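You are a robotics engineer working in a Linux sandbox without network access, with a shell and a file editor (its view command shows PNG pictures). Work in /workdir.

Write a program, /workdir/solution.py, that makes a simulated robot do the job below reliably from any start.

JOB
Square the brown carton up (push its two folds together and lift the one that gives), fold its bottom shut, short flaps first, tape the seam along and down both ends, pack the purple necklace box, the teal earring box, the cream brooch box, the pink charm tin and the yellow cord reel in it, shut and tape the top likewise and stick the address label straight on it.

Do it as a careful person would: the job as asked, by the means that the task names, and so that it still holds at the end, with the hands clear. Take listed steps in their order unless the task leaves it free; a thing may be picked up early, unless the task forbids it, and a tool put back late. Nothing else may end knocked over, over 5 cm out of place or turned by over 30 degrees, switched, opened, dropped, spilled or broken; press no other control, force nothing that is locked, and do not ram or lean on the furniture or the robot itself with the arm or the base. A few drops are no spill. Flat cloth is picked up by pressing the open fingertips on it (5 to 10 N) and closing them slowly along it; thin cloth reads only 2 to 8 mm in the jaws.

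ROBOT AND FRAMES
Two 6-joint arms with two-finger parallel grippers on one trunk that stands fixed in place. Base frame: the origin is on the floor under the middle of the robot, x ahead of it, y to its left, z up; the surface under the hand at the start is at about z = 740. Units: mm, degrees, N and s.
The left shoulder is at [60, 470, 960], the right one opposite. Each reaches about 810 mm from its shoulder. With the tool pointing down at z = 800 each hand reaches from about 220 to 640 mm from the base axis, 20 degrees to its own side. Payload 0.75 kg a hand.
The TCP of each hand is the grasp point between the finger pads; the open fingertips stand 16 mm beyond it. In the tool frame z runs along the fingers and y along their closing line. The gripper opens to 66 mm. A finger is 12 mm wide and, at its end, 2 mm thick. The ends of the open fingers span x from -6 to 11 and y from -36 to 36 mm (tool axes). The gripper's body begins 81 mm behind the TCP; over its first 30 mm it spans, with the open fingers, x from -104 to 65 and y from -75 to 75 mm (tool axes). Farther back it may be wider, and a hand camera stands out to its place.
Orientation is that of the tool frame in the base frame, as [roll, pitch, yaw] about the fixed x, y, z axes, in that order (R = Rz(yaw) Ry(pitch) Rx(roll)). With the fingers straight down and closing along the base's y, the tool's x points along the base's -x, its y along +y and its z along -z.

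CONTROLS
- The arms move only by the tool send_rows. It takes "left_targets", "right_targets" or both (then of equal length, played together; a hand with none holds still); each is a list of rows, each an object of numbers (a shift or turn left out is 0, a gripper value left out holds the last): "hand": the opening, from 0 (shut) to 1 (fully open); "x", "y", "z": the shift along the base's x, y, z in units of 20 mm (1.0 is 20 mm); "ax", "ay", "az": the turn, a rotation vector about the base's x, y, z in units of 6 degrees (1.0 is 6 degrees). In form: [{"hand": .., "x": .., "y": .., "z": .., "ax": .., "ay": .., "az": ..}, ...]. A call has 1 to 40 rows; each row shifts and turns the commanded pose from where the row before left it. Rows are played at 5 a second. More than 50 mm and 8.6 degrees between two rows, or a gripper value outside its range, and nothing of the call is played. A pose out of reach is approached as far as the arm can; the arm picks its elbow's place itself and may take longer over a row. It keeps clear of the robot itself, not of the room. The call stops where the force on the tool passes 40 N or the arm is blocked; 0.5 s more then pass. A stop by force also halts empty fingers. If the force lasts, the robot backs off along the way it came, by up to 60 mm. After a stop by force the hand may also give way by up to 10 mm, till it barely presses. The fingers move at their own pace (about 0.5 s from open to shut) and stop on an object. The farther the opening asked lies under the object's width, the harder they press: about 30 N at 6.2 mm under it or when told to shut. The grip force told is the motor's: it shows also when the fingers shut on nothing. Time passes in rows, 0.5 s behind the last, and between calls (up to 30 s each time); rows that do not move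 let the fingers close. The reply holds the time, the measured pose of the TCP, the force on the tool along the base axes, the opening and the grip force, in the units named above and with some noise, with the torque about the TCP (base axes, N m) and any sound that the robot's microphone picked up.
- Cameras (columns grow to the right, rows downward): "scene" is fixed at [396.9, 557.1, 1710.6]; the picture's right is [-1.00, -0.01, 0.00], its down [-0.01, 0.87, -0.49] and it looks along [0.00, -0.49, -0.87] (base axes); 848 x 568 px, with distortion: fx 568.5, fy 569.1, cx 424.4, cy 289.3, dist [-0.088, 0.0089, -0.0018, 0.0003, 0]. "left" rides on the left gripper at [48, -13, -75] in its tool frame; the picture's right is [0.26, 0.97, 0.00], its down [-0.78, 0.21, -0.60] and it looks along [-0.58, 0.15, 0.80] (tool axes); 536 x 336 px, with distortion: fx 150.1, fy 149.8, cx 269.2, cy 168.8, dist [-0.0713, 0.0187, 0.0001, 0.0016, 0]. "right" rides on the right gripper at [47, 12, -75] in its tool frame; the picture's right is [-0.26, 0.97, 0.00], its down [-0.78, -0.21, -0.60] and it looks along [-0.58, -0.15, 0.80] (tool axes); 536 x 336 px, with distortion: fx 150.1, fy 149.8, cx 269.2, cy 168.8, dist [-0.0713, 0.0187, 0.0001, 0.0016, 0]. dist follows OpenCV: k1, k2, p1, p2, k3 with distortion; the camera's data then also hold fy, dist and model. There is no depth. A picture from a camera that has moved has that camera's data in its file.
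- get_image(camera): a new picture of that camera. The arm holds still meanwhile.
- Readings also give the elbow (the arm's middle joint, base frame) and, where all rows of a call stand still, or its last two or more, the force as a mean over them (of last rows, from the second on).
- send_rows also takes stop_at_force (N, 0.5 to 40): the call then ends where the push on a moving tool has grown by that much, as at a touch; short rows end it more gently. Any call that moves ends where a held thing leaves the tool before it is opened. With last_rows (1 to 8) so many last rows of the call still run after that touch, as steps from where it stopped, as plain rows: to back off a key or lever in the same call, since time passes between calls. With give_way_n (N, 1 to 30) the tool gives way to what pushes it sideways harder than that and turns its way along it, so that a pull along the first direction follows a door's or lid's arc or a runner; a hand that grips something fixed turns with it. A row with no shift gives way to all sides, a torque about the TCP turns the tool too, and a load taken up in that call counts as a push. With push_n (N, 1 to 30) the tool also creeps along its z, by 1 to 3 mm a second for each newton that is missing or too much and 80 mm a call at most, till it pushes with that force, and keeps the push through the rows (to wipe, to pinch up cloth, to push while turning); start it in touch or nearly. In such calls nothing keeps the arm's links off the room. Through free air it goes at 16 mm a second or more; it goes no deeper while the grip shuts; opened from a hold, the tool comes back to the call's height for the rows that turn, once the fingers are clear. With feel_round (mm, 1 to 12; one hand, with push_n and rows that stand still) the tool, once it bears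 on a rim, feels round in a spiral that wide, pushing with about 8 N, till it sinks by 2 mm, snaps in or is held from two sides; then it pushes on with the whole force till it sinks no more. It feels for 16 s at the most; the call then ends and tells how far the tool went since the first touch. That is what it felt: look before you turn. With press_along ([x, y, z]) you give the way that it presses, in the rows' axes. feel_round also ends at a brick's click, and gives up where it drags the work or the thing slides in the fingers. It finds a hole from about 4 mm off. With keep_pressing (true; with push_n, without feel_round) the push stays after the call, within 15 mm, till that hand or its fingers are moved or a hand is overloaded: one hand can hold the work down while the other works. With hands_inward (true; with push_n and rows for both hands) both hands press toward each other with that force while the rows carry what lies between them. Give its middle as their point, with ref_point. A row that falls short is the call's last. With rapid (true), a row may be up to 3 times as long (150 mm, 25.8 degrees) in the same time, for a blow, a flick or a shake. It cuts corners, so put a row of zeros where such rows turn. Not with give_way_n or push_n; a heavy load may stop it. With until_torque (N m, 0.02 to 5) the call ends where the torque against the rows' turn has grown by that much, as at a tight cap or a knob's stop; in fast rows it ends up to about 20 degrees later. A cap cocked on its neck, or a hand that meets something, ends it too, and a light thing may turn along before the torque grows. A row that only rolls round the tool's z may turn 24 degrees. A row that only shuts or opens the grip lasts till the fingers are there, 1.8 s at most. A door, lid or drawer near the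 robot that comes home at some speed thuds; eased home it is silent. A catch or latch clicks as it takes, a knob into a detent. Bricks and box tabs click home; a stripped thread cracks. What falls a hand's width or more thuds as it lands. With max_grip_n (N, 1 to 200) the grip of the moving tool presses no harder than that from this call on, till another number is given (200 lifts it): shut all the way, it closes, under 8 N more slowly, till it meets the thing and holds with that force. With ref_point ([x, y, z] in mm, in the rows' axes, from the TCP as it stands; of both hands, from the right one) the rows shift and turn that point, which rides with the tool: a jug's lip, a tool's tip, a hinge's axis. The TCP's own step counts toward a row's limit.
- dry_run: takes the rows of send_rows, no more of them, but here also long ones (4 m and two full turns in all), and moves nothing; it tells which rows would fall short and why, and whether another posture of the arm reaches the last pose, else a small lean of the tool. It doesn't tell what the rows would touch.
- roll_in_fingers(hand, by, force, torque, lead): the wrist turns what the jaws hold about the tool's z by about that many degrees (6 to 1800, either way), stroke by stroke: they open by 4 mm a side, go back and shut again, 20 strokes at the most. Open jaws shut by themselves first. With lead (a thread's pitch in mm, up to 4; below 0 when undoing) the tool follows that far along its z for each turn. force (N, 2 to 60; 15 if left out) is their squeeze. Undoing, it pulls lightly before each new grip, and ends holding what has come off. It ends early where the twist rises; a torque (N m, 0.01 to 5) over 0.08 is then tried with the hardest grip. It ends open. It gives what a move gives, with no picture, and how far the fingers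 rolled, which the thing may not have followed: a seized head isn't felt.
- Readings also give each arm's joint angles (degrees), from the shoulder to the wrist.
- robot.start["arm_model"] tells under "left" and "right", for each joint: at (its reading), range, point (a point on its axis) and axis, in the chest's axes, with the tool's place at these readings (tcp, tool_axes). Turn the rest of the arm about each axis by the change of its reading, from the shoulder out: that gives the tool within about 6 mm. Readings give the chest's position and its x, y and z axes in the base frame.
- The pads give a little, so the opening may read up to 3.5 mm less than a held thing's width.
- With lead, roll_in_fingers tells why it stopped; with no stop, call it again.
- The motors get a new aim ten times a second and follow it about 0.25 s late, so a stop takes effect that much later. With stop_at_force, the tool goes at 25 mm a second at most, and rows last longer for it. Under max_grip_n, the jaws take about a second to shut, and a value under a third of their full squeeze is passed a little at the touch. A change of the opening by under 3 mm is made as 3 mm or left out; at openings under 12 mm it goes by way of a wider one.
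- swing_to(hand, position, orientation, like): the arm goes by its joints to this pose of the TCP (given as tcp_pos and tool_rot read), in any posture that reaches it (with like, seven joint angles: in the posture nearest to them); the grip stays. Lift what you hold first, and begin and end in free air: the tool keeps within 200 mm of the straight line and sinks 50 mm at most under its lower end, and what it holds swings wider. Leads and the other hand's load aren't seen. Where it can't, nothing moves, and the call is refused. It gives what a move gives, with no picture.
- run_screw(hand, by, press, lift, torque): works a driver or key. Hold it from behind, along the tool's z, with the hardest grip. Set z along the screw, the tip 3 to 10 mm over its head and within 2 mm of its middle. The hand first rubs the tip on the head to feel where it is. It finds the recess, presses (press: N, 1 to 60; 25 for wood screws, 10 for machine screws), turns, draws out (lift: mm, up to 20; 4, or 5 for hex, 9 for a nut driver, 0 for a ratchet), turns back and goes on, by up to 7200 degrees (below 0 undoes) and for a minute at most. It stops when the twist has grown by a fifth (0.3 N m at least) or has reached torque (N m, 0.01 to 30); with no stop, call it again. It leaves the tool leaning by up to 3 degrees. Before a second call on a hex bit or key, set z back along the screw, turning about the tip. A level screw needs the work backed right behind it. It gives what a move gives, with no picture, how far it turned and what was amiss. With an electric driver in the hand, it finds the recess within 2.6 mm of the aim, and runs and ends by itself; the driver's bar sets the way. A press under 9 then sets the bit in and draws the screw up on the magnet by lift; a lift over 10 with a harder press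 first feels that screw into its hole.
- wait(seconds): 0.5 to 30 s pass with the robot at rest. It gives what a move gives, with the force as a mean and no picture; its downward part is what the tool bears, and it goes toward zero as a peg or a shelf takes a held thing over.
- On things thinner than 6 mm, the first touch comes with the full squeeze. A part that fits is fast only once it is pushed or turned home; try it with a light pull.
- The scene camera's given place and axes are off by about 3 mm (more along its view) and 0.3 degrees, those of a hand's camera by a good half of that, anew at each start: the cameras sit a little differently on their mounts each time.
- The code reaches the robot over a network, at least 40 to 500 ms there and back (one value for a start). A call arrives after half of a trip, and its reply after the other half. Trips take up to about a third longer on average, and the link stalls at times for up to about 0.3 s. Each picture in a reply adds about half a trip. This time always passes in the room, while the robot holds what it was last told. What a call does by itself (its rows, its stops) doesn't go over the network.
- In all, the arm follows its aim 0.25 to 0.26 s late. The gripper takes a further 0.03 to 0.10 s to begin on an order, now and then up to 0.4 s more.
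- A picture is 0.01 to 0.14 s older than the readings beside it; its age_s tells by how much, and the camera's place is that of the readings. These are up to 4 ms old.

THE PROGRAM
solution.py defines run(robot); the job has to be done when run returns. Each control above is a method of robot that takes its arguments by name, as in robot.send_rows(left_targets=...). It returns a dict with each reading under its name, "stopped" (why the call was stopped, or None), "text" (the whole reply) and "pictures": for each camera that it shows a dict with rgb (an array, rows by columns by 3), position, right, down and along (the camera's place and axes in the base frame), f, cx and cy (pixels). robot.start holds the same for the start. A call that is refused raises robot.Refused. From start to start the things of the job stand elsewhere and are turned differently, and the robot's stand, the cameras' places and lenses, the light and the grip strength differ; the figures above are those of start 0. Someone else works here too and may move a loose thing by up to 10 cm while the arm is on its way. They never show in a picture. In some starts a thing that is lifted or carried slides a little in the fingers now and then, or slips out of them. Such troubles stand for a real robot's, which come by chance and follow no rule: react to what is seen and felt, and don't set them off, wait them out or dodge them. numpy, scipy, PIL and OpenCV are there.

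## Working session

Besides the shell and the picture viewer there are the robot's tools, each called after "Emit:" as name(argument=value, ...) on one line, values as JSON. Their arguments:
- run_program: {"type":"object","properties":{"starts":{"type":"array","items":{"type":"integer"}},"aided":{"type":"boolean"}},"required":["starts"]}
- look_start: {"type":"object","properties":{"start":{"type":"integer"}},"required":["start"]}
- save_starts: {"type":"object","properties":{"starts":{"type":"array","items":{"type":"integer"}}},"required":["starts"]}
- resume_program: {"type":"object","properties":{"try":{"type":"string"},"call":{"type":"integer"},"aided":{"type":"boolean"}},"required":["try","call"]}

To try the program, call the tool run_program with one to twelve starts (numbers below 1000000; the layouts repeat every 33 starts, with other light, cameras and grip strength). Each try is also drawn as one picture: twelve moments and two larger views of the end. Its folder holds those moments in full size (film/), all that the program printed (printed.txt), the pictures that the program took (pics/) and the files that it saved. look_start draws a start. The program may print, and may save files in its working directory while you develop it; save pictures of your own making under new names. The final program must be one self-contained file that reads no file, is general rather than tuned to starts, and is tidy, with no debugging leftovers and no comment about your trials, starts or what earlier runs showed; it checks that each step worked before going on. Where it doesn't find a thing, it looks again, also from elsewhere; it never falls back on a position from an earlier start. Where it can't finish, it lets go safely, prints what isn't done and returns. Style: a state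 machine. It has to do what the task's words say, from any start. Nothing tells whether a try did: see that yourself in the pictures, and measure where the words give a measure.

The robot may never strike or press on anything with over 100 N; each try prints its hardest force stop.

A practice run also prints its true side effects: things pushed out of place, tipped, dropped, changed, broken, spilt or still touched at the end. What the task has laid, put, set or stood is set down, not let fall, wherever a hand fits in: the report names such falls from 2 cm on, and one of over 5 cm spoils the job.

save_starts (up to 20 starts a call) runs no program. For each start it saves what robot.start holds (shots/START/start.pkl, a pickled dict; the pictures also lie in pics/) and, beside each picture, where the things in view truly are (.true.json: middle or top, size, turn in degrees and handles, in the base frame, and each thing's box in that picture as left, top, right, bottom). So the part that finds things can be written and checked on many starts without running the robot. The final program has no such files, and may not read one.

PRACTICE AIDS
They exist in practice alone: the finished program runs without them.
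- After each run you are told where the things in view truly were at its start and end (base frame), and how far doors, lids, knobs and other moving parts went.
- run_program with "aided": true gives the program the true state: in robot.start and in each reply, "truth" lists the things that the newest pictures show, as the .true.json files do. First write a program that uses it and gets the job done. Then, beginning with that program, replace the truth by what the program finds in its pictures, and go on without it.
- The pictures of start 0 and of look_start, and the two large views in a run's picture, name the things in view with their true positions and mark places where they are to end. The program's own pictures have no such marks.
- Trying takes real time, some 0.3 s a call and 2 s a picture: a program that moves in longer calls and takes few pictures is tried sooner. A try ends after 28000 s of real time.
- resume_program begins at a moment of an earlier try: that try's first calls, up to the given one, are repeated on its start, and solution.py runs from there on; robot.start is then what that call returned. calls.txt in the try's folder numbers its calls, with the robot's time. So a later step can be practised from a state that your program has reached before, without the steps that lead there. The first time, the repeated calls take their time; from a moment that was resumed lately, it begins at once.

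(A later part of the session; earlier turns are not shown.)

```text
truly, at the start (base frame, mm): brown carton middle [403.0, 39.0, 742.0], turned -89.0 degrees; purple necklace box middle [668.0, 271.0, 765.0], turned -120.0 degrees; brown carton inside top [358.0, 39.0, 818.0], turned -89.0 degrees; teal earring box middle [601.0, 359.0, 767.0], turned -120.0 degrees; cream brooch box middle [558.0, 276.0, 766.0], turned -120.0 degrees; pink charm tin middle [512.0, 405.0, 768.0], turned -117.0 degrees; yellow cord reel middle [469.0, 322.0, 769.0], turned -117.0 degrees; address label middle [393.0, -484.0, 815.0], turned -63.0 degrees; brown carton back bottom flap middle [316.0, -112.0, 751.0], turned to 0.0 degrees (shut 90.0, open 0.0); brown carton back wall middle [405.0, -111.0, 751.0], turned to 178.0 degrees (shut 90.0, open 0.0); grey project board middle [575.0, 319.0, 745.0], turned -117.0 degrees; brown carton back top flap middle [494.0, -109.0, 751.0], turned to 0.0 degrees (shut 90.0, open 0.0); brown carton front bottom flap middle [314.0, 38.0, 742.0], turned to 0.0 degrees (shut 90.0, open 0.0); brown carton left bottom flap middle [317.0, 73.0, 748.0], turned to 0.0 degrees (shut 90.0, open 0.0); brown carton left wall middle [402.0, 74.0, 748.0], turned to 2.0 degrees (shut 90.0, open 0.0); red tape gun middle [435.0, -284.0, 769.0], turned 2.0 degrees
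truly, at the end (base frame, mm): brown carton middle [321.0, -124.0, 792.0], turned 148.0 degrees; address label middle [350.0, -85.0, 845.0], turned 58.0 degrees; brown carton front top flap middle [342.0, -92.0, 843.0], turned to 90.4 degrees (shut 90.0, open 0.0); brown carton left top flap middle [421.0, -98.0, 836.0], turned to 94.5 degrees (shut 90.0, open 0.0); brown carton back top flap middle [378.0, -23.0, 843.0], turned to 90.4 degrees (shut 90.0, open 0.0); brown carton right top flap middle [298.0, -17.0, 836.0], turned to 95.1 degrees (shut 90.0, open 0.0); red tape gun middle [441.0, -285.0, 769.0], turned 2.0 degrees; brown carton right wall middle [265.0, 2.0, 792.0], turned to 87.6 degrees (shut 90.0, open 0.0); brown carton back wall middle [398.0, 9.0, 792.0], turned to 92.4 degrees (shut 90.0, open 0.0); label feeder middle [416.0, -473.0, 777.0], turned -63.0 degrees
truly, parts that move: brown carton back bottom flap turns from 90 (shut) to 0 (open) degrees: 0 at the start, 0 to 90.5 on the way, 90.2 at the end; brown carton back wall turns from 90 (shut) to 0 (open) degrees: 178 at the start, 45 to 178 on the way, 92.4 at the end; brown carton back top flap turns from 90 (shut) to 0 (open) degrees: 0 at the start, -119.4 to 90.5 on the way, 90.4 at the end; brown carton front bottom flap turns from 90 (shut) to 0 (open) degrees: 0 at the start, 0 to 90.5 on the way, 90.1 at the end; brown carton left bottom flap turns from 90 (shut) to 0 (open) degrees: 0 at the start, -0.6 to 160.5 on the way, 89.7 at the end; brown carton left wall turns from 90 (shut) to 0 (open) degrees: 2 at the start, 2 to 135 on the way, 87.6 at the end; brown carton left top flap turns from 90 (shut) to 0 (open) degrees: 0 at the start, 0 to 158.6 on the way, 94.5 at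 the end; brown carton front top flap turns from 90 (shut) to 0 (open) degrees: 0 at the start, -115.6 to 90.4 on the way, 90.4 at the end
None [-1, 1] 5 True

start 120: the program ran to its end; ended at 1578 s after 870 calls; force stops 0; side effects: none; picture: runs/143_start120/film.png
truly, at the start (base frame, mm): brown carton middle [430.0, 40.0, 742.0], turned -90.0 degrees; purple necklace box middle [336.0, 312.0, 765.0], turned 116.0 degrees; brown carton inside top [385.0, 40.0, 818.0], turned -90.0 degrees; teal earring box middle [446.0, 318.0, 767.0], turned 116.0 degrees; cream brooch box middle [401.0, 400.0, 766.0], turned 116.0 degrees; pink charm tin middle [534.0, 366.0, 768.0], turned 119.0 degrees; yellow cord reel middle [489.0, 448.0, 769.0], turned 119.0 degrees; address label middle [354.0, -460.0, 815.0], turned -90.0 degrees; grey project board middle [428.0, 362.0, 745.0], turned 119.0 degrees; brown carton front bottom flap middle [341.0, 40.0, 742.0], turned to 0.0 degrees (shut 90.0, open 0.0); brown carton back bottom flap middle [341.0, -110.0, 751.0], turned to 0.0 degrees (shut 90.0, open 0.0); brown carton left bottom flap middle [345.0, 75.0, 748.0], turned to 0.0 degrees (shut 90.0, open 0.0); brown carton back wall middle [430.0, -110.0, 751.0], turned to 178.0 degrees (shut 90.0, open 0.0); brown carton left wall middle [430.0, 75.0, 748.0], turned to 2.0 degrees (shut 90.0, open 0.0); brown carton front top flap middle [519.0, 40.0, 742.0], turned to 0.0 degrees (shut 90.0, open 0.0); brown carton left top flap middle [515.0, 75.0, 748.0], turned to 0.0 degrees (shut 90.0, open 0.0)
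truly, at the end (base frame, mm): brown carton middle [318.0, -118.0, 792.0], turned 147.0 degrees; address label middle [378.0, -29.0, 845.0], turned 58.0 degrees; brown carton front top flap middle [339.0, -85.0, 843.0], turned to 90.2 degrees (shut 90.0, open 0.0); brown carton left top flap middle [419.0, -92.0, 836.0], turned to 94.4 degrees (shut 90.0, open 0.0); brown carton back top flap middle [375.0, -17.0, 843.0], turned to 90.4 degrees (shut 90.0, open 0.0); brown carton right top flap middle [296.0, -10.0, 836.0], turned to 95.1 degrees (shut 90.0, open 0.0); brown carton left wall middle [451.0, -111.0, 792.0], turned to 87.6 degrees (shut 90.0, open 0.0); red tape gun middle [467.0, -293.0, 769.0], turned 0.0 degrees; label feeder middle [380.0, -460.0, 777.0], turned -90.0 degrees; grey project board middle [428.0, 362.0, 745.0], turned 119.0 degrees; brown carton right wall middle [263.0, 9.0, 792.0], turned to 87.6 degrees (shut 90.0, open 0.0); brown carton back wall middle [396.0, 15.0, 792.0], turned to 92.4 degrees (shut 90.0, open 0.0)
truly, parts that move: brown carton front bottom flap turns from 90 (shut) to 0 (open) degrees: 0 at the start, -2.4 to 90.4 on the way, 90 at the end; brown carton back bottom flap turns from 90 (shut) to 0 (open) degrees: 0 at the start, -1.6 to 90.4 on the way, 90.3 at the end; brown carton left bottom flap turns from 90 (shut) to 0 (open) degrees: 0 at the start, 0 to 157.9 on the way, 89.7 at the end; brown carton back wall turns from 90 (shut) to 0 (open) degrees: 178 at the start, 45 to 178 on the way, 92.4 at the end; brown carton left wall turns from 90 (shut) to 0 (open) degrees: 2 at the start, 2 to 135 on the way, 87.6 at the end; brown carton front top flap turns from 90 (shut) to 0 (open) degrees: 0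 at the start, -115.1 to 90.4 on the way, 90.2 at the end; brown carton left top flap turns from 90 (shut) to 0 (open) degrees: 0 at the start, 0 to 158.3 on the way, 94.4 at the end; brown carton back top flap turns from 90 (shut) to 0 (open) degrees: 0 at the start, -115 to 90.5 on the way, 90.4 at the end
None [-1, 1] 5 True

start 121: the program ran to its end; ended at 1591 s after 858 calls; force stops 0; side effects: none; picture: runs/143_start121/film.png
truly, at the start (base frame, mm): brown carton middle [409.0, 80.0, 742.0], turned -109.0 degrees; purple necklace box middle [601.0, 398.0, 765.0], turned -83.0 degrees; brown carton inside top [367.0, 94.0, 818.0], turned -109.0 degrees; teal earring box middle [494.0, 428.0, 767.0], turned -83.0 degrees; cream brooch box middle [510.0, 335.0, 766.0], turned -83.0 degrees; pink charm tin middle [396.0, 411.0, 768.0], turned -80.0 degrees; yellow cord reel middle [412.0, 318.0, 769.0], turned -80.0 degrees; address label middle [347.0, -483.0, 815.0], turned -103.0 degrees; brown carton back bottom flap middle [277.0, -33.0, 751.0], turned to 0.0 degrees (shut 90.0, open 0.0); grey project board middle [497.0, 380.0, 745.0], turned -80.0 degrees; brown carton back wall middle [361.0, -62.0, 751.0], turned to 178.0 degrees (shut 90.0, open 0.0); brown carton front bottom flap middle [325.0, 109.0, 742.0], turned to 0.0 degrees (shut 90.0, open 0.0); brown carton left bottom flap middle [340.0, 141.0, 748.0], turned to 0.0 degrees (shut 90.0, open 0.0); brown carton left wall middle [420.0, 113.0, 748.0], turned to 2.0 degrees (shut 90.0, open 0.0); brown carton back top flap middle [445.0, -90.0, 751.0], turned to 0.0 degrees (shut 90.0, open 0.0); brown carton front top flap middle [493.0, 52.0, 742.0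], turned to 0.0 degrees (shut 90.0, open 0.0)
truly, at the end (base frame, mm): brown carton middle [319.0, -119.0, 792.0], turned 146.0 degrees; address label middle [379.0, -32.0, 845.0], turned 57.0 degrees; brown carton front top flap middle [341.0, -88.0, 843.0], turned to 90.2 degrees (shut 90.0, open 0.0); brown carton left top flap middle [420.0, -96.0, 836.0], turned to 94.7 degrees (shut 90.0, open 0.0); brown carton back top flap middle [378.0, -20.0, 843.0], turned to 90.4 degrees (shut 90.0, open 0.0); brown carton right top flap middle [299.0, -12.0, 836.0], turned to 94.4 degrees (shut 90.0, open 0.0); brown carton left wall middle [452.0, -115.0, 792.0], turned to 87.4 degrees (shut 90.0, open 0.0); red tape gun middle [483.0, -292.0, 769.0], turned 9.0 degrees; brown carton right wall middle [266.0, 8.0, 792.0], turned to 87.4 degrees (shut 90.0, open 0.0); brown carton back wall middle [399.0, 12.0, 792.0], turned to 92.6 degrees (shut 90.0, open 0.0); label feeder middle [372.0, -490.0, 777.0], turned -104.0 degrees; grey project board middle [497.0, 380.0, 745.0], turned -80.0 degrees
truly, parts that move: brown carton back bottom flap turns from 90 (shut) to 0 (open) degrees: 0 at the start, -1.6 to 90.5 on the way, 90.1 at the end; brown carton back wall turns from 90 (shut) to 0 (open) degrees: 178 at the start, 45 to 178 on the way, 92.6 at the end; brown carton front bottom flap turns from 90 (shut) to 0 (open) degrees: 0 at the start, -1.5 to 90.5 on the way, 90 at the end; brown carton left bottom flap turns from 90 (shut) to 0 (open) degrees: 0 at the start, 0 to 160.1 on the way, 89.7 at the end; brown carton left wall turns from 90 (shut) to 0 (open) degrees: 2 at the start, 2 to 135 on the way, 87.4 at the end; brown carton back top flap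 turns from 90 (shut) to 0 (open) degrees: 0 at the start, -118.2 to 90.4 on the way, 90.4 at the end; brown carton front top flap turns from 90 (shut) to 0 (open) degrees: 0 at the start, -118.5 to 90.4 on the way, 90.2 at the end; brown carton left top flap turns from 90 (shut) to 0 (open) degrees: 0 at the start, 0 to 158.7 on the way, 94.7 at the end
None [-1, 1] 5 True

start 122: the program ran to its end; ended at 1939 s after 993 calls; force stops 0; side effects: none; picture: runs/143_start122/film.png
truly, at the start (base frame, mm): brown carton middle [430.0, 40.0, 742.0], turned -90.0 degrees; purple necklace box middle [641.0, 285.0, 765.0], turned -105.0 degrees; brown carton inside top [385.0, 40.0, 818.0], turned -90.0 degrees; teal earring box middle [553.0, 352.0, 767.0], turned -105.0 degrees; cream brooch box middle [534.0, 260.0, 766.0], turned -104.0 degrees; pink charm tin middle [455.0, 372.0, 768.0], turned -102.0 degrees; yellow cord reel middle [436.0, 280.0, 769.0], turned -102.0 degrees; address label middle [354.0, -460.0, 815.0], turned -90.0 degrees; grey project board middle [538.0, 306.0, 745.0], turned -102.0 degrees; brown carton back bottom flap middle [341.0, -110.0, 751.0], turned to 0.0 degrees (shut 90.0, open 0.0); brown carton front bottom flap middle [341.0, 40.0, 742.0], turned to 0.0 degrees (shut 90.0, open 0.0); brown carton left bottom flap middle [345.0, 75.0, 748.0], turned to 0.0 degrees (shut 90.0, open 0.0); brown carton back wall middle [430.0, -110.0, 751.0], turned to 178.0 degrees (shut 90.0, open 0.0); brown carton left wall middle [430.0, 75.0, 748.0], turned to 2.0 degrees (shut 90.0, open 0.0); brown carton left top flap middle [515.0, 75.0, 748.0], turned to 0.0 degrees (shut 90.0, open 0.0); brown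 carton back top flap middle [519.0, -110.0, 751.0], turned to 0.0 degrees (shut 90.0, open 0.0)
truly, at the end (base frame, mm): brown carton middle [321.0, -122.0, 792.0], turned 147.0 degrees; address label middle [382.0, -33.0, 845.0], turned 57.0 degrees; brown carton front top flap middle [342.0, -89.0, 843.0], turned to 90.2 degrees (shut 90.0, open 0.0); brown carton left top flap middle [421.0, -96.0, 836.0], turned to 94.7 degrees (shut 90.0, open 0.0); brown carton back top flap middle [378.0, -21.0, 843.0], turned to 90.4 degrees (shut 90.0, open 0.0); brown carton right top flap middle [298.0, -14.0, 836.0], turned to 95.3 degrees (shut 90.0, open 0.0); red tape gun middle [465.0, -303.0, 769.0], turned -2.0 degrees; brown carton right wall middle [265.0, 5.0, 792.0], turned to 87.5 degrees (shut 90.0, open 0.0); brown carton back wall middle [398.0, 11.0, 792.0], turned to 92.5 degrees (shut 90.0, open 0.0); label feeder middle [380.0, -460.0, 777.0], turned -90.0 degrees; grey project board middle [538.0, 306.0, 745.0], turned -102.0 degrees
truly, parts that move: brown carton back bottom flap turns from 90 (shut) to 0 (open) degrees: 0 at the start, -0.4 to 90.5 on the way, 90 at the end; brown carton front bottom flap turns from 90 (shut) to 0 (open) degrees: 0 at the start, -0.4 to 90.4 on the way, 90 at the end; brown carton left bottom flap turns from 90 (shut) to 0 (open) degrees: 0 at the start, 0 to 159.6 on the way, 89.7 at the end; brown carton back wall turns from 90 (shut) to 0 (open) degrees: 178 at the start, 45 to 178 on the way, 92.5 at the end; brown carton left wall turns from 90 (shut) to 0 (open) degrees: 2 at the start, 2 to 135 on the way, 87.5 at the end; brown carton left top flap turns from 90 (shut) to 0 (open) degrees: 0 at the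 start, 0 to 158.5 on the way, 94.7 at the end; brown carton back top flap turns from 90 (shut) to 0 (open) degrees: 0 at the start, -117.2 to 90.5 on the way, 90.4 at the end; brown carton front top flap turns from 90 (shut) to 0 (open) degrees: 0 at the start, -118.7 to 90.4 on the way, 90.2 at the end
None [-1, 1] 5 True

start 123: the program ran to its end; ended at 1616 s after 818 calls; force stops 0; side effects: none; picture: runs/143_start123/film.png
truly, at the start (base frame, mm): brown carton middle [407.0, -24.0, 742.0], turned -58.0 degrees; purple necklace box middle [536.0, 259.0, 765.0], turned -120.0 degrees; brown carton inside top [370.0, -48.0, 818.0], turned -58.0 degrees; teal earring box middle [468.0, 347.0, 767.0], turned -120.0 degrees; cream brooch box middle [426.0, 263.0, 766.0], turned -120.0 degrees; pink charm tin middle [379.0, 393.0, 768.0], turned -117.0 degrees; yellow cord reel middle [337.0, 309.0, 769.0], turned -117.0 degrees; address label middle [422.0, -523.0, 815.0], turned -120.0 degrees; brown carton front bottom flap middle [332.0, -71.0, 742.0], turned to 0.0 degrees (shut 90.0, open 0.0); brown carton left bottom flap middle [317.0, -39.0, 748.0], turned to 0.0 degrees (shut 90.0, open 0.0); brown carton back bottom flap middle [412.0, -198.0, 751.0], turned to 0.0 degrees (shut 90.0, open 0.0); brown carton left wall middle [389.0, 6.0, 748.0], turned to 2.0 degrees (shut 90.0, open 0.0); brown carton back wall middle [487.0, -151.0, 751.0], turned to 178.0 degrees (shut 90.0, open 0.0); brown carton left top flap middle [461.0, 51.0, 748.0], turned to 0.0 degrees (shut 90.0, open 0.0); brown carton front top flap middle [483.0, 23.0, 742.0], turned to 0.0 degrees (shut 90.0, open 0.0); brown carton back top flap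 middle [562.0, -104.0, 751.0], turned to 0.0 degrees (shut 90.0, open 0.0)
truly, at the end (base frame, mm): brown carton middle [318.0, -113.0, 792.0], turned 147.0 degrees; address label middle [377.0, -25.0, 845.0], turned 57.0 degrees; brown carton front top flap middle [338.0, -81.0, 843.0], turned to 90.1 degrees (shut 90.0, open 0.0); brown carton left top flap middle [418.0, -88.0, 836.0], turned to 94.6 degrees (shut 90.0, open 0.0); brown carton back top flap middle [375.0, -13.0, 843.0], turned to 90.4 degrees (shut 90.0, open 0.0); brown carton right top flap middle [295.0, -6.0, 836.0], turned to 95.3 degrees (shut 90.0, open 0.0); brown carton left wall middle [451.0, -108.0, 792.0], turned to 87.4 degrees (shut 90.0, open 0.0); grey project board middle [442.0, 307.0, 745.0], turned -117.0 degrees; brown carton right wall middle [263.0, 14.0, 792.0], turned to 87.4 degrees (shut 90.0, open 0.0); brown carton back wall middle [395.0, 19.0, 792.0], turned to 92.6 degrees (shut 90.0, open 0.0); red tape gun middle [472.0, -370.0, 769.0], turned -1.0 degrees
truly, parts that move: brown carton front bottom flap turns from 90 (shut) to 0 (open) degrees: 0 at the start, -2.1 to 90.4 on the way, 90 at the end; brown carton left bottom flap turns from 90 (shut) to 0 (open) degrees: 0 at the start, -1.2 to 159.5 on the way, 89.7 at the end; brown carton back bottom flap turns from 90 (shut) to 0 (open) degrees: 0 at the start, -1.5 to 90.6 on the way, 90.2 at the end; brown carton left wall turns from 90 (shut) to 0 (open) degrees: 2 at the start, 2 to 135 on the way, 87.4 at the end; brown carton back wall turns from 90 (shut) to 0 (open) degrees: 178 at the start, 45 to 178 on the way, 92.6 at the end; brown carton left top flap turns from 90 (shut) to 0 (open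) degrees: 0 at the start, 0 to 158.5 on the way, 94.6 at the end; brown carton front top flap turns from 90 (shut) to 0 (open) degrees: 0 at the start, -116.2 to 90.3 on the way, 90.1 at the end; brown carton back top flap turns from 90 (shut) to 0 (open) degrees: 0 at the start, -115.2 to 90.5 on the way, 90.4 at the end
None [-1, 1] 5 True

start 124: the program ran to its end; ended at 1523 s after 848 calls; force stops 0; side effects: none; picture: runs/143_start124/film.png
truly, at the start (base frame, mm): purple necklace box middle [475.0, 350.0, 765.0], turned 101.0 degrees; brown carton inside top [403.0, 38.0, 818.0], turned -93.0 degrees; teal earring box middle [583.0, 326.0, 767.0], turned 100.0 degrees; cream brooch box middle [561.0, 418.0, 766.0], turned 101.0 degrees; pink charm tin middle [680.0, 350.0, 768.0], turned 103.0 degrees; yellow cord reel middle [659.0, 441.0, 769.0], turned 103.0 degrees; address label middle [364.0, -470.0, 815.0], turned -109.0 degrees; grey project board middle [577.0, 374.0, 745.0], turned 103.0 degrees; brown carton back bottom flap middle [351.0, -110.0, 751.0], turned to 0.0 degrees (shut 90.0, open 0.0); brown carton front bottom flap middle [359.0, 40.0, 742.0], turned to 0.0 degrees (shut 90.0, open 0.0); brown carton left wall middle [449.0, 71.0, 748.0], turned to 2.0 degrees (shut 90.0, open 0.0); brown carton left bottom flap middle [364.0, 75.0, 748.0], turned to 0.0 degrees (shut 90.0, open 0.0); brown carton back wall middle [440.0, -114.0, 751.0], turned to 178.0 degrees (shut 90.0, open 0.0); brown carton left top flap middle [534.0, 67.0, 748.0], turned to 0.0 degrees (shut 90.0, open 0.0); brown carton front top flap middle [536.0, 31.0, 742.0], turned to 0.0 degrees (shut 90.0, open 0.0); brown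 carton back top flap middle [529.0, -118.0, 751.0], turned to 0.0 degrees (shut 90.0, open 0.0)
truly, at the end (base frame, mm): brown carton middle [318.0, -117.0, 792.0], turned 146.0 degrees; address label middle [378.0, -31.0, 845.0], turned 55.0 degrees; brown carton front top flap middle [340.0, -86.0, 843.0], turned to 90.2 degrees (shut 90.0, open 0.0); brown carton left top flap middle [419.0, -95.0, 836.0], turned to 94.6 degrees (shut 90.0, open 0.0); brown carton back top flap middle [378.0, -18.0, 843.0], turned to 90.4 degrees (shut 90.0, open 0.0); brown carton right top flap middle [299.0, -9.0, 836.0], turned to 95.1 degrees (shut 90.0, open 0.0); red tape gun middle [475.0, -294.0, 769.0], turned 3.0 degrees; brown carton right wall middle [267.0, 11.0, 792.0], turned to 87.5 degrees (shut 90.0, open 0.0); brown carton back wall middle [400.0, 13.0, 792.0], turned to 92.5 degrees (shut 90.0, open 0.0); label feeder middle [389.0, -478.0, 777.0], turned -109.0 degrees
truly, parts that move: brown carton back bottom flap turns from 90 (shut) to 0 (open) degrees: 0 at the start, -1.1 to 90.6 on the way, 90.1 at the end; brown carton front bottom flap turns from 90 (shut) to 0 (open) degrees: 0 at the start, -0.5 to 90.4 on the way, 90 at the end; brown carton left wall turns from 90 (shut) to 0 (open) degrees: 2 at the start, 2 to 135 on the way, 87.5 at the end; brown carton left bottom flap turns from 90 (shut) to 0 (open) degrees: 0 at the start, 0 to 159.9 on the way, 89.7 at the end; brown carton back wall turns from 90 (shut) to 0 (open) degrees: 178 at the start, 45 to 178 on the way, 92.5 at the end; brown carton left top flap turns from 90 (shut) to 0 (open) degrees: 0 at the start, 0 to 158.5 on the way, 94.6 at the end; brown carton front top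 flap turns from 90 (shut) to 0 (open) degrees: 0 at the start, -116 to 90.4 on the way, 90.2 at the end; brown carton back top flap turns from 90 (shut) to 0 (open) degrees: 0 at the start, -116.7 to 90.5 on the way, 90.4 at the end
None [-1, 1] 5 True
```

```bash
cd /workdir; grep -E "^[a-z_]+: |STOP|NOT SEEN|parted|gap| tape " runs/143_*/log.txt | cut -c1-260 | head -120
```

```text
runs/143_start112/log.txt:    [310] tape 4.1,4.4,4.4,4.3,4.3,4.2,4.5,4.3,4.4,4.0,3.8,4.4,4.5,4.5,6.1,6.3,6.2
runs/143_start112/log.txt:take_goods: the earring box has been moved
runs/143_start112/log.txt:    [851] tape 4.0,4.0,4.4,4.5,4.5,4.3,4.5,4.6,4.4,4.1,4.0,4.5,4.6,4.3,5.8,5.8,5.1
runs/143_start112/log.txt:fetch_label: the right hand stops 45 mm short
runs/143_start113/log.txt:    [314] tape 4.8,4.9,4.7,4.6,4.7,4.6,4.6,4.6,4.6,4.8,4.7,4.2,4.5,4.4,6.8,6.4,5.8
runs/143_start113/log.txt:    [738] tape 4.9,4.6,4.7,4.8,4.3,4.6,4.4,4.7,4.4,4.4,4.7,4.2,4.1,4.1,6.5,5.7,5.1
runs/143_start114/log.txt:    [307] tape 3.9,3.8,4.1,4.1,4.2,4.1,4.1,3.9,3.8,3.4,3.0,4.3,4.3,4.4,6.2,6.1,6.3
runs/143_start114/log.txt:    [727] tape 4.4,4.0,3.6,3.9,3.9,4.1,4.3,4.0,4.0,3.9,3.2,4.2,4.0,4.3,5.5,4.8,4.8
runs/143_start115/log.txt:    [332] tape 5.1,5.0,5.1,5.1,5.1,5.1,5.1,5.0,5.0,4.9,5.1,4.6,4.6,4.6,6.1,6.0,5.8
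runs/143_start115/log.txt:take_goods: the cord reel has been moved
runs/143_start115/log.txt:    [822] tape 5.2,5.3,5.3,5.1,5.2,5.2,5.1,5.1,5.0,5.0,5.0,4.5,4.3,4.3,5.8,5.3,5.4
runs/143_start116/log.txt:    [365] tape 4.1,4.3,4.3,4.3,4.4,4.5,4.5,4.7,4.6,4.3,4.0,4.7,4.6,4.8,6.4,0.0,0.0
runs/143_start116/log.txt:The tape has a gap.
runs/143_start116/log.txt:    [482] tape 4.0,4.1,4.3,4.3,4.7,4.6,4.5,4.5,4.6,4.3,4.1,4.7,4.6,4.7,6.4,6.3,6.2
runs/143_start116/log.txt:take_goods: the earring box has been moved
runs/143_start116/log.txt:    [931] tape 4.0,4.1,4.3,4.5,4.6,4.6,4.8,4.8,4.7,4.4,4.0,4.7,4.5,4.4,5.7,5.6,5.3
runs/143_start118/log.txt:    [340] tape 4.7,4.5,4.4,4.7,4.3,4.4,4.6,4.2,4.4,4.4,4.2,4.6,4.6,4.8,5.9,5.7,5.7
runs/143_start118/log.txt:    [755] tape 4.1,3.8,4.0,4.2,4.5,4.3,4.5,4.7,4.4,4.3,3.6,4.1,4.3,3.8,5.6,5.6,4.5
runs/143_start119/log.txt:    [308] tape 4.7,4.5,4.5,4.5,4.4,4.5,4.5,4.4,4.4,4.2,3.8,4.4,4.5,4.6,6.2,6.8,6.2
runs/143_start119/log.txt:take_goods: the brooch box has been moved
runs/143_start119/log.txt:    [822] tape 4.4,4.3,4.4,4.5,4.6,4.6,4.7,4.6,4.5,4.4,4.0,4.6,4.6,4.4,5.9,5.8,5.0
runs/143_start120/log.txt:    [328] tape 4.4,4.4,4.4,4.4,4.5,4.4,4.6,4.6,4.6,4.4,4.1,4.9,4.8,4.7,6.3,6.5,5.9
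runs/143_start120/log.txt:    [483] HELD NOT SEEN
runs/143_start120/log.txt:take_goods: the charm tin has been moved
runs/143_start120/log.txt:    [780] tape 4.2,4.2,4.3,4.5,4.6,4.7,4.7,4.7,4.7,4.4,4.2,4.6,4.5,4.3,6.8,5.8,5.7
runs/143_start121/log.txt:    [296] tape 4.5,4.6,4.6,4.7,4.8,4.5,4.5,4.5,4.5,4.1,3.8,4.7,4.7,4.7,6.2,6.2,6.1
runs/143_start121/log.txt:take_goods: a finger has come down on the necklace box
runs/143_start121/log.txt:    [476] HELD NOT SEEN
runs/143_start121/log.txt:take_goods: the charm tin has been moved
runs/143_start121/log.txt:    [772] tape 4.5,4.1,4.1,4.3,4.5,4.7,4.8,4.7,4.7,4.5,4.1,4.5,4.4,4.3,5.6,5.2,4.9
runs/143_start122/log.txt:    [437] tape 5.2,4.8,4.5,4.6,4.4,4.4,4.6,4.6,4.4,3.8,3.6,4.5,4.5,4.9,6.7,6.4,6.2
runs/143_start122/log.txt:    [902] tape 4.7,4.5,4.4,4.5,4.4,4.4,4.6,4.4,4.4,4.3,4.1,4.5,4.8,4.5,6.3,5.9,5.4
runs/143_start123/log.txt:    [302] tape 4.6,4.6,4.3,4.3,4.1,4.3,4.3,4.4,4.2,3.9,3.6,4.6,4.7,4.7,6.3,6.1,6.3
runs/143_start123/log.txt:    [731] tape 4.3,4.1,4.2,4.2,4.4,4.4,4.6,4.4,4.5,4.1,3.9,4.4,4.5,4.3,6.8,6.2,5.4
runs/143_start124/log.txt:    [313] tape 4.2,4.4,4.4,4.5,4.5,4.6,4.5,4.6,4.5,4.2,3.7,4.9,4.9,4.6,6.2,6.2,6.2
runs/143_start124/log.txt:    [759] tape 4.5,4.1,4.1,4.1,4.2,4.5,4.7,4.6,4.6,4.4,4.0,4.5,4.6,4.4,6.0,5.9,5.4
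```

```bash
cd /workdir; ls; wc -l src/*.py
```

```text
build.py
exp
layouts
mont.py
old
pics
runs
shots
solution.py
src
start0
states
v
   249 src/arms.py
   176 src/bodies.py
    34 src/camtools.py
   182 src/dev.py
   104 src/dev0.py
   102 src/edges.py
   313 src/eyes.py
   174 src/geom.py
  1083 src/job.py
    63 src/mock.py
   196 src/room.py
   167 src/sight.py
    62 src/vision0.py
   176 src/ways.py
  3081 total
```

```bash
cd /workdir; grep -n "tape_near_end" runs/143_start116/log.txt | head; awk '/tape_seam/{f=1} f{print; n++} n>70{exit}' runs/143_start116/log.txt | cut -c1-220
```

```text
53:[298] t=612 tape_near_end
91:[438] t=862 tape_near_end
174:[887] t=1731 tape_near_end
[278] t=562 tape_seam
    [280] roll ((107.0, 11.5, 172.0),) 0.0 10 rips 1 F 21.4
    [284] roll ((22, 11.5, 163.42),) 0.0 10 rips 4 F 16.0
    [291] roll ((25, 11.5, 163.75),) 0.0 10 rips 0 F 11.3
    [296] roll ((-102.0, 11.5, 150.0),) 0.0 10 rips 7 F 18.7
[298] t=612 tape_near_end
    [301] held gun moved 5/2 0.27 ERR -9,4,-4
    [303] roll ((-125.0, -6, 126.0),) 9 0.0 rips 1 F 16.4
    [306] held gun moved 3/3 0.31 ERR -8,3,-5
    [309] roll ((-125.0, -26, 126.0),) 9 0.0 rips 0 F 28.4
    [313] roll ((-125.0, -26, 126.0),) 10 0.0 rips 0 F 30.0
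    [316] held gun moved 2/3 0.32 ERR -7,1,-6
    [317] roll ((-125.0, -30, 126.0),) 11 0.0 rips 0 F 30.3
    [320] held gun moved 3/3 0.36 ERR -7,1,-5
    [321] roll ((-125.0, -24, 126.0),) 12 0.0 rips 0 F 27.5
    [324] held gun moved 2/3 0.39 ERR -7,1,-5
    [325] roll ((-125.0, -44, 126.0),) 9 0.0 rips 0 F 29.3
    [329] roll ((-125.0, -44, 126.0),) 10 0.0 rips 0 F 27.5
    [332] held gun moved 4/5 0.37 ERR -6,-1,-5
    [333] roll ((-125.0, -48, 126.0),) 11 0.0 rips 0 F 28.6
    [336] held gun moved 3/5 0.37 ERR -5,-1,-4
    [337] roll ((-125.0, -42, 126.0),) 12 0.0 rips 0 F 25.6
[344] t=664 return_gun
    [345] heard: snap
    [358] astray 1.0 0.2
[359] t=688 inspect_tape
    [365] tape 4.1,4.3,4.3,4.3,4.4,4.5,4.5,4.7,4.6,4.3,4.0,4.7,4.6,4.8,6.4,0.0,0.0
The tape has a gap.
    [371] c=352,-64,867 yaw=149 th=88 fl=90,93,90,94 off=0/0 0.23 
[372] t=720 fetch_gun
    [377] chose 1 25.2
    [389] gun 21.8 6.3
[395] t=755 hold_flaps
[404] t=782 tape_far_end
    [410] roll ((125.0, -38, 205.0),) -17 0.0 rips 1 F 32.3
    [411] roll ((125.0, -26, 205.0),) -17 0.0 rips 0 F 14.4
    [412] roll ((125.0, 2, 205.0),) -17 0.0 rips 2 F 29.8
[418] t=810 tape_seam
    [420] roll ((107.0, 11.5, 172.0),) 0.0 10 rips 1 F 21.0
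    [424] roll ((22, 11.5, 163.42),) 0.0 10 rips 4 F 15.7
    [431] roll ((25, 11.5, 163.75),) 0.0 10 rips 0 F 18.7
    [434] held gun moved 5/2 0.36 ERR -5,-1,2
    [436] roll ((-102.0, 11.5, 150.0),) 0.0 10 rips 6 F 18.3
[438] t=862 tape_near_end
    [443] roll ((-125.0, -6, 126.0),) 10 0.0 rips 1 F 28.0
    [449] roll ((-125.0, -26, 126.0),) 10 0.0 rips 1 F 25.3
    [452] held gun moved 1/5 0.31 ERR -7,1,-5
    [453] roll ((-125.0, -44, 126.0),) 10 0.0 rips 1 F 10.6
    [456] held gun moved 1/2 0.34 ERR -6,1,-5
    [458] heard: snap
[460] t=892 return_gun
    [464] held gun moved 6/6 0.50 ERR -2,-3,6
    [475] gun ERR 0,-1,0 moved 6 0.237
    [475] astray 5.9 0.6
[476] t=915 inspect_tape
    [482] tape 4.0,4.1,4.3,4.3,4.7,4.6,4.5,4.5,4.6,4.3,4.1,4.7,4.6,4.7,6.4,6.3,6.2
    [488] c=352,-65,867 yaw=149 th=88 fl=90,93,90,94 off=0/0 0.23 
[489] t=948 flip
    [489] chose 2 9.0
    [507] c=459,20,853 yaw=180 th=88 fl=0,0,0,0 off=7/2 0.28 
[508] t=993 stand_upright
    [508] chose 12 14.4
    [525] c=351,28,792 yaw=-32 th=87 fl=1,-0,-1,-0 off=1/1 0.24 
[526] t=1039 spread
    [543] c=352,26,792 yaw=-33 th=88 fl=-68,-0,-68,1 off=2/1 0.32 
[544] t=1081 take_goods
    [548] chose 0 9.0
[558] t=1105 stow_goods
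    [566] held necklace box moved 5/1 0.35 ERR -2,-6,-5
    [578] c=351,27,792 yaw=-33 th=88 fl=-68,-0,-68,1 off=0/0 0.34 
    [578] in [0.52]
```

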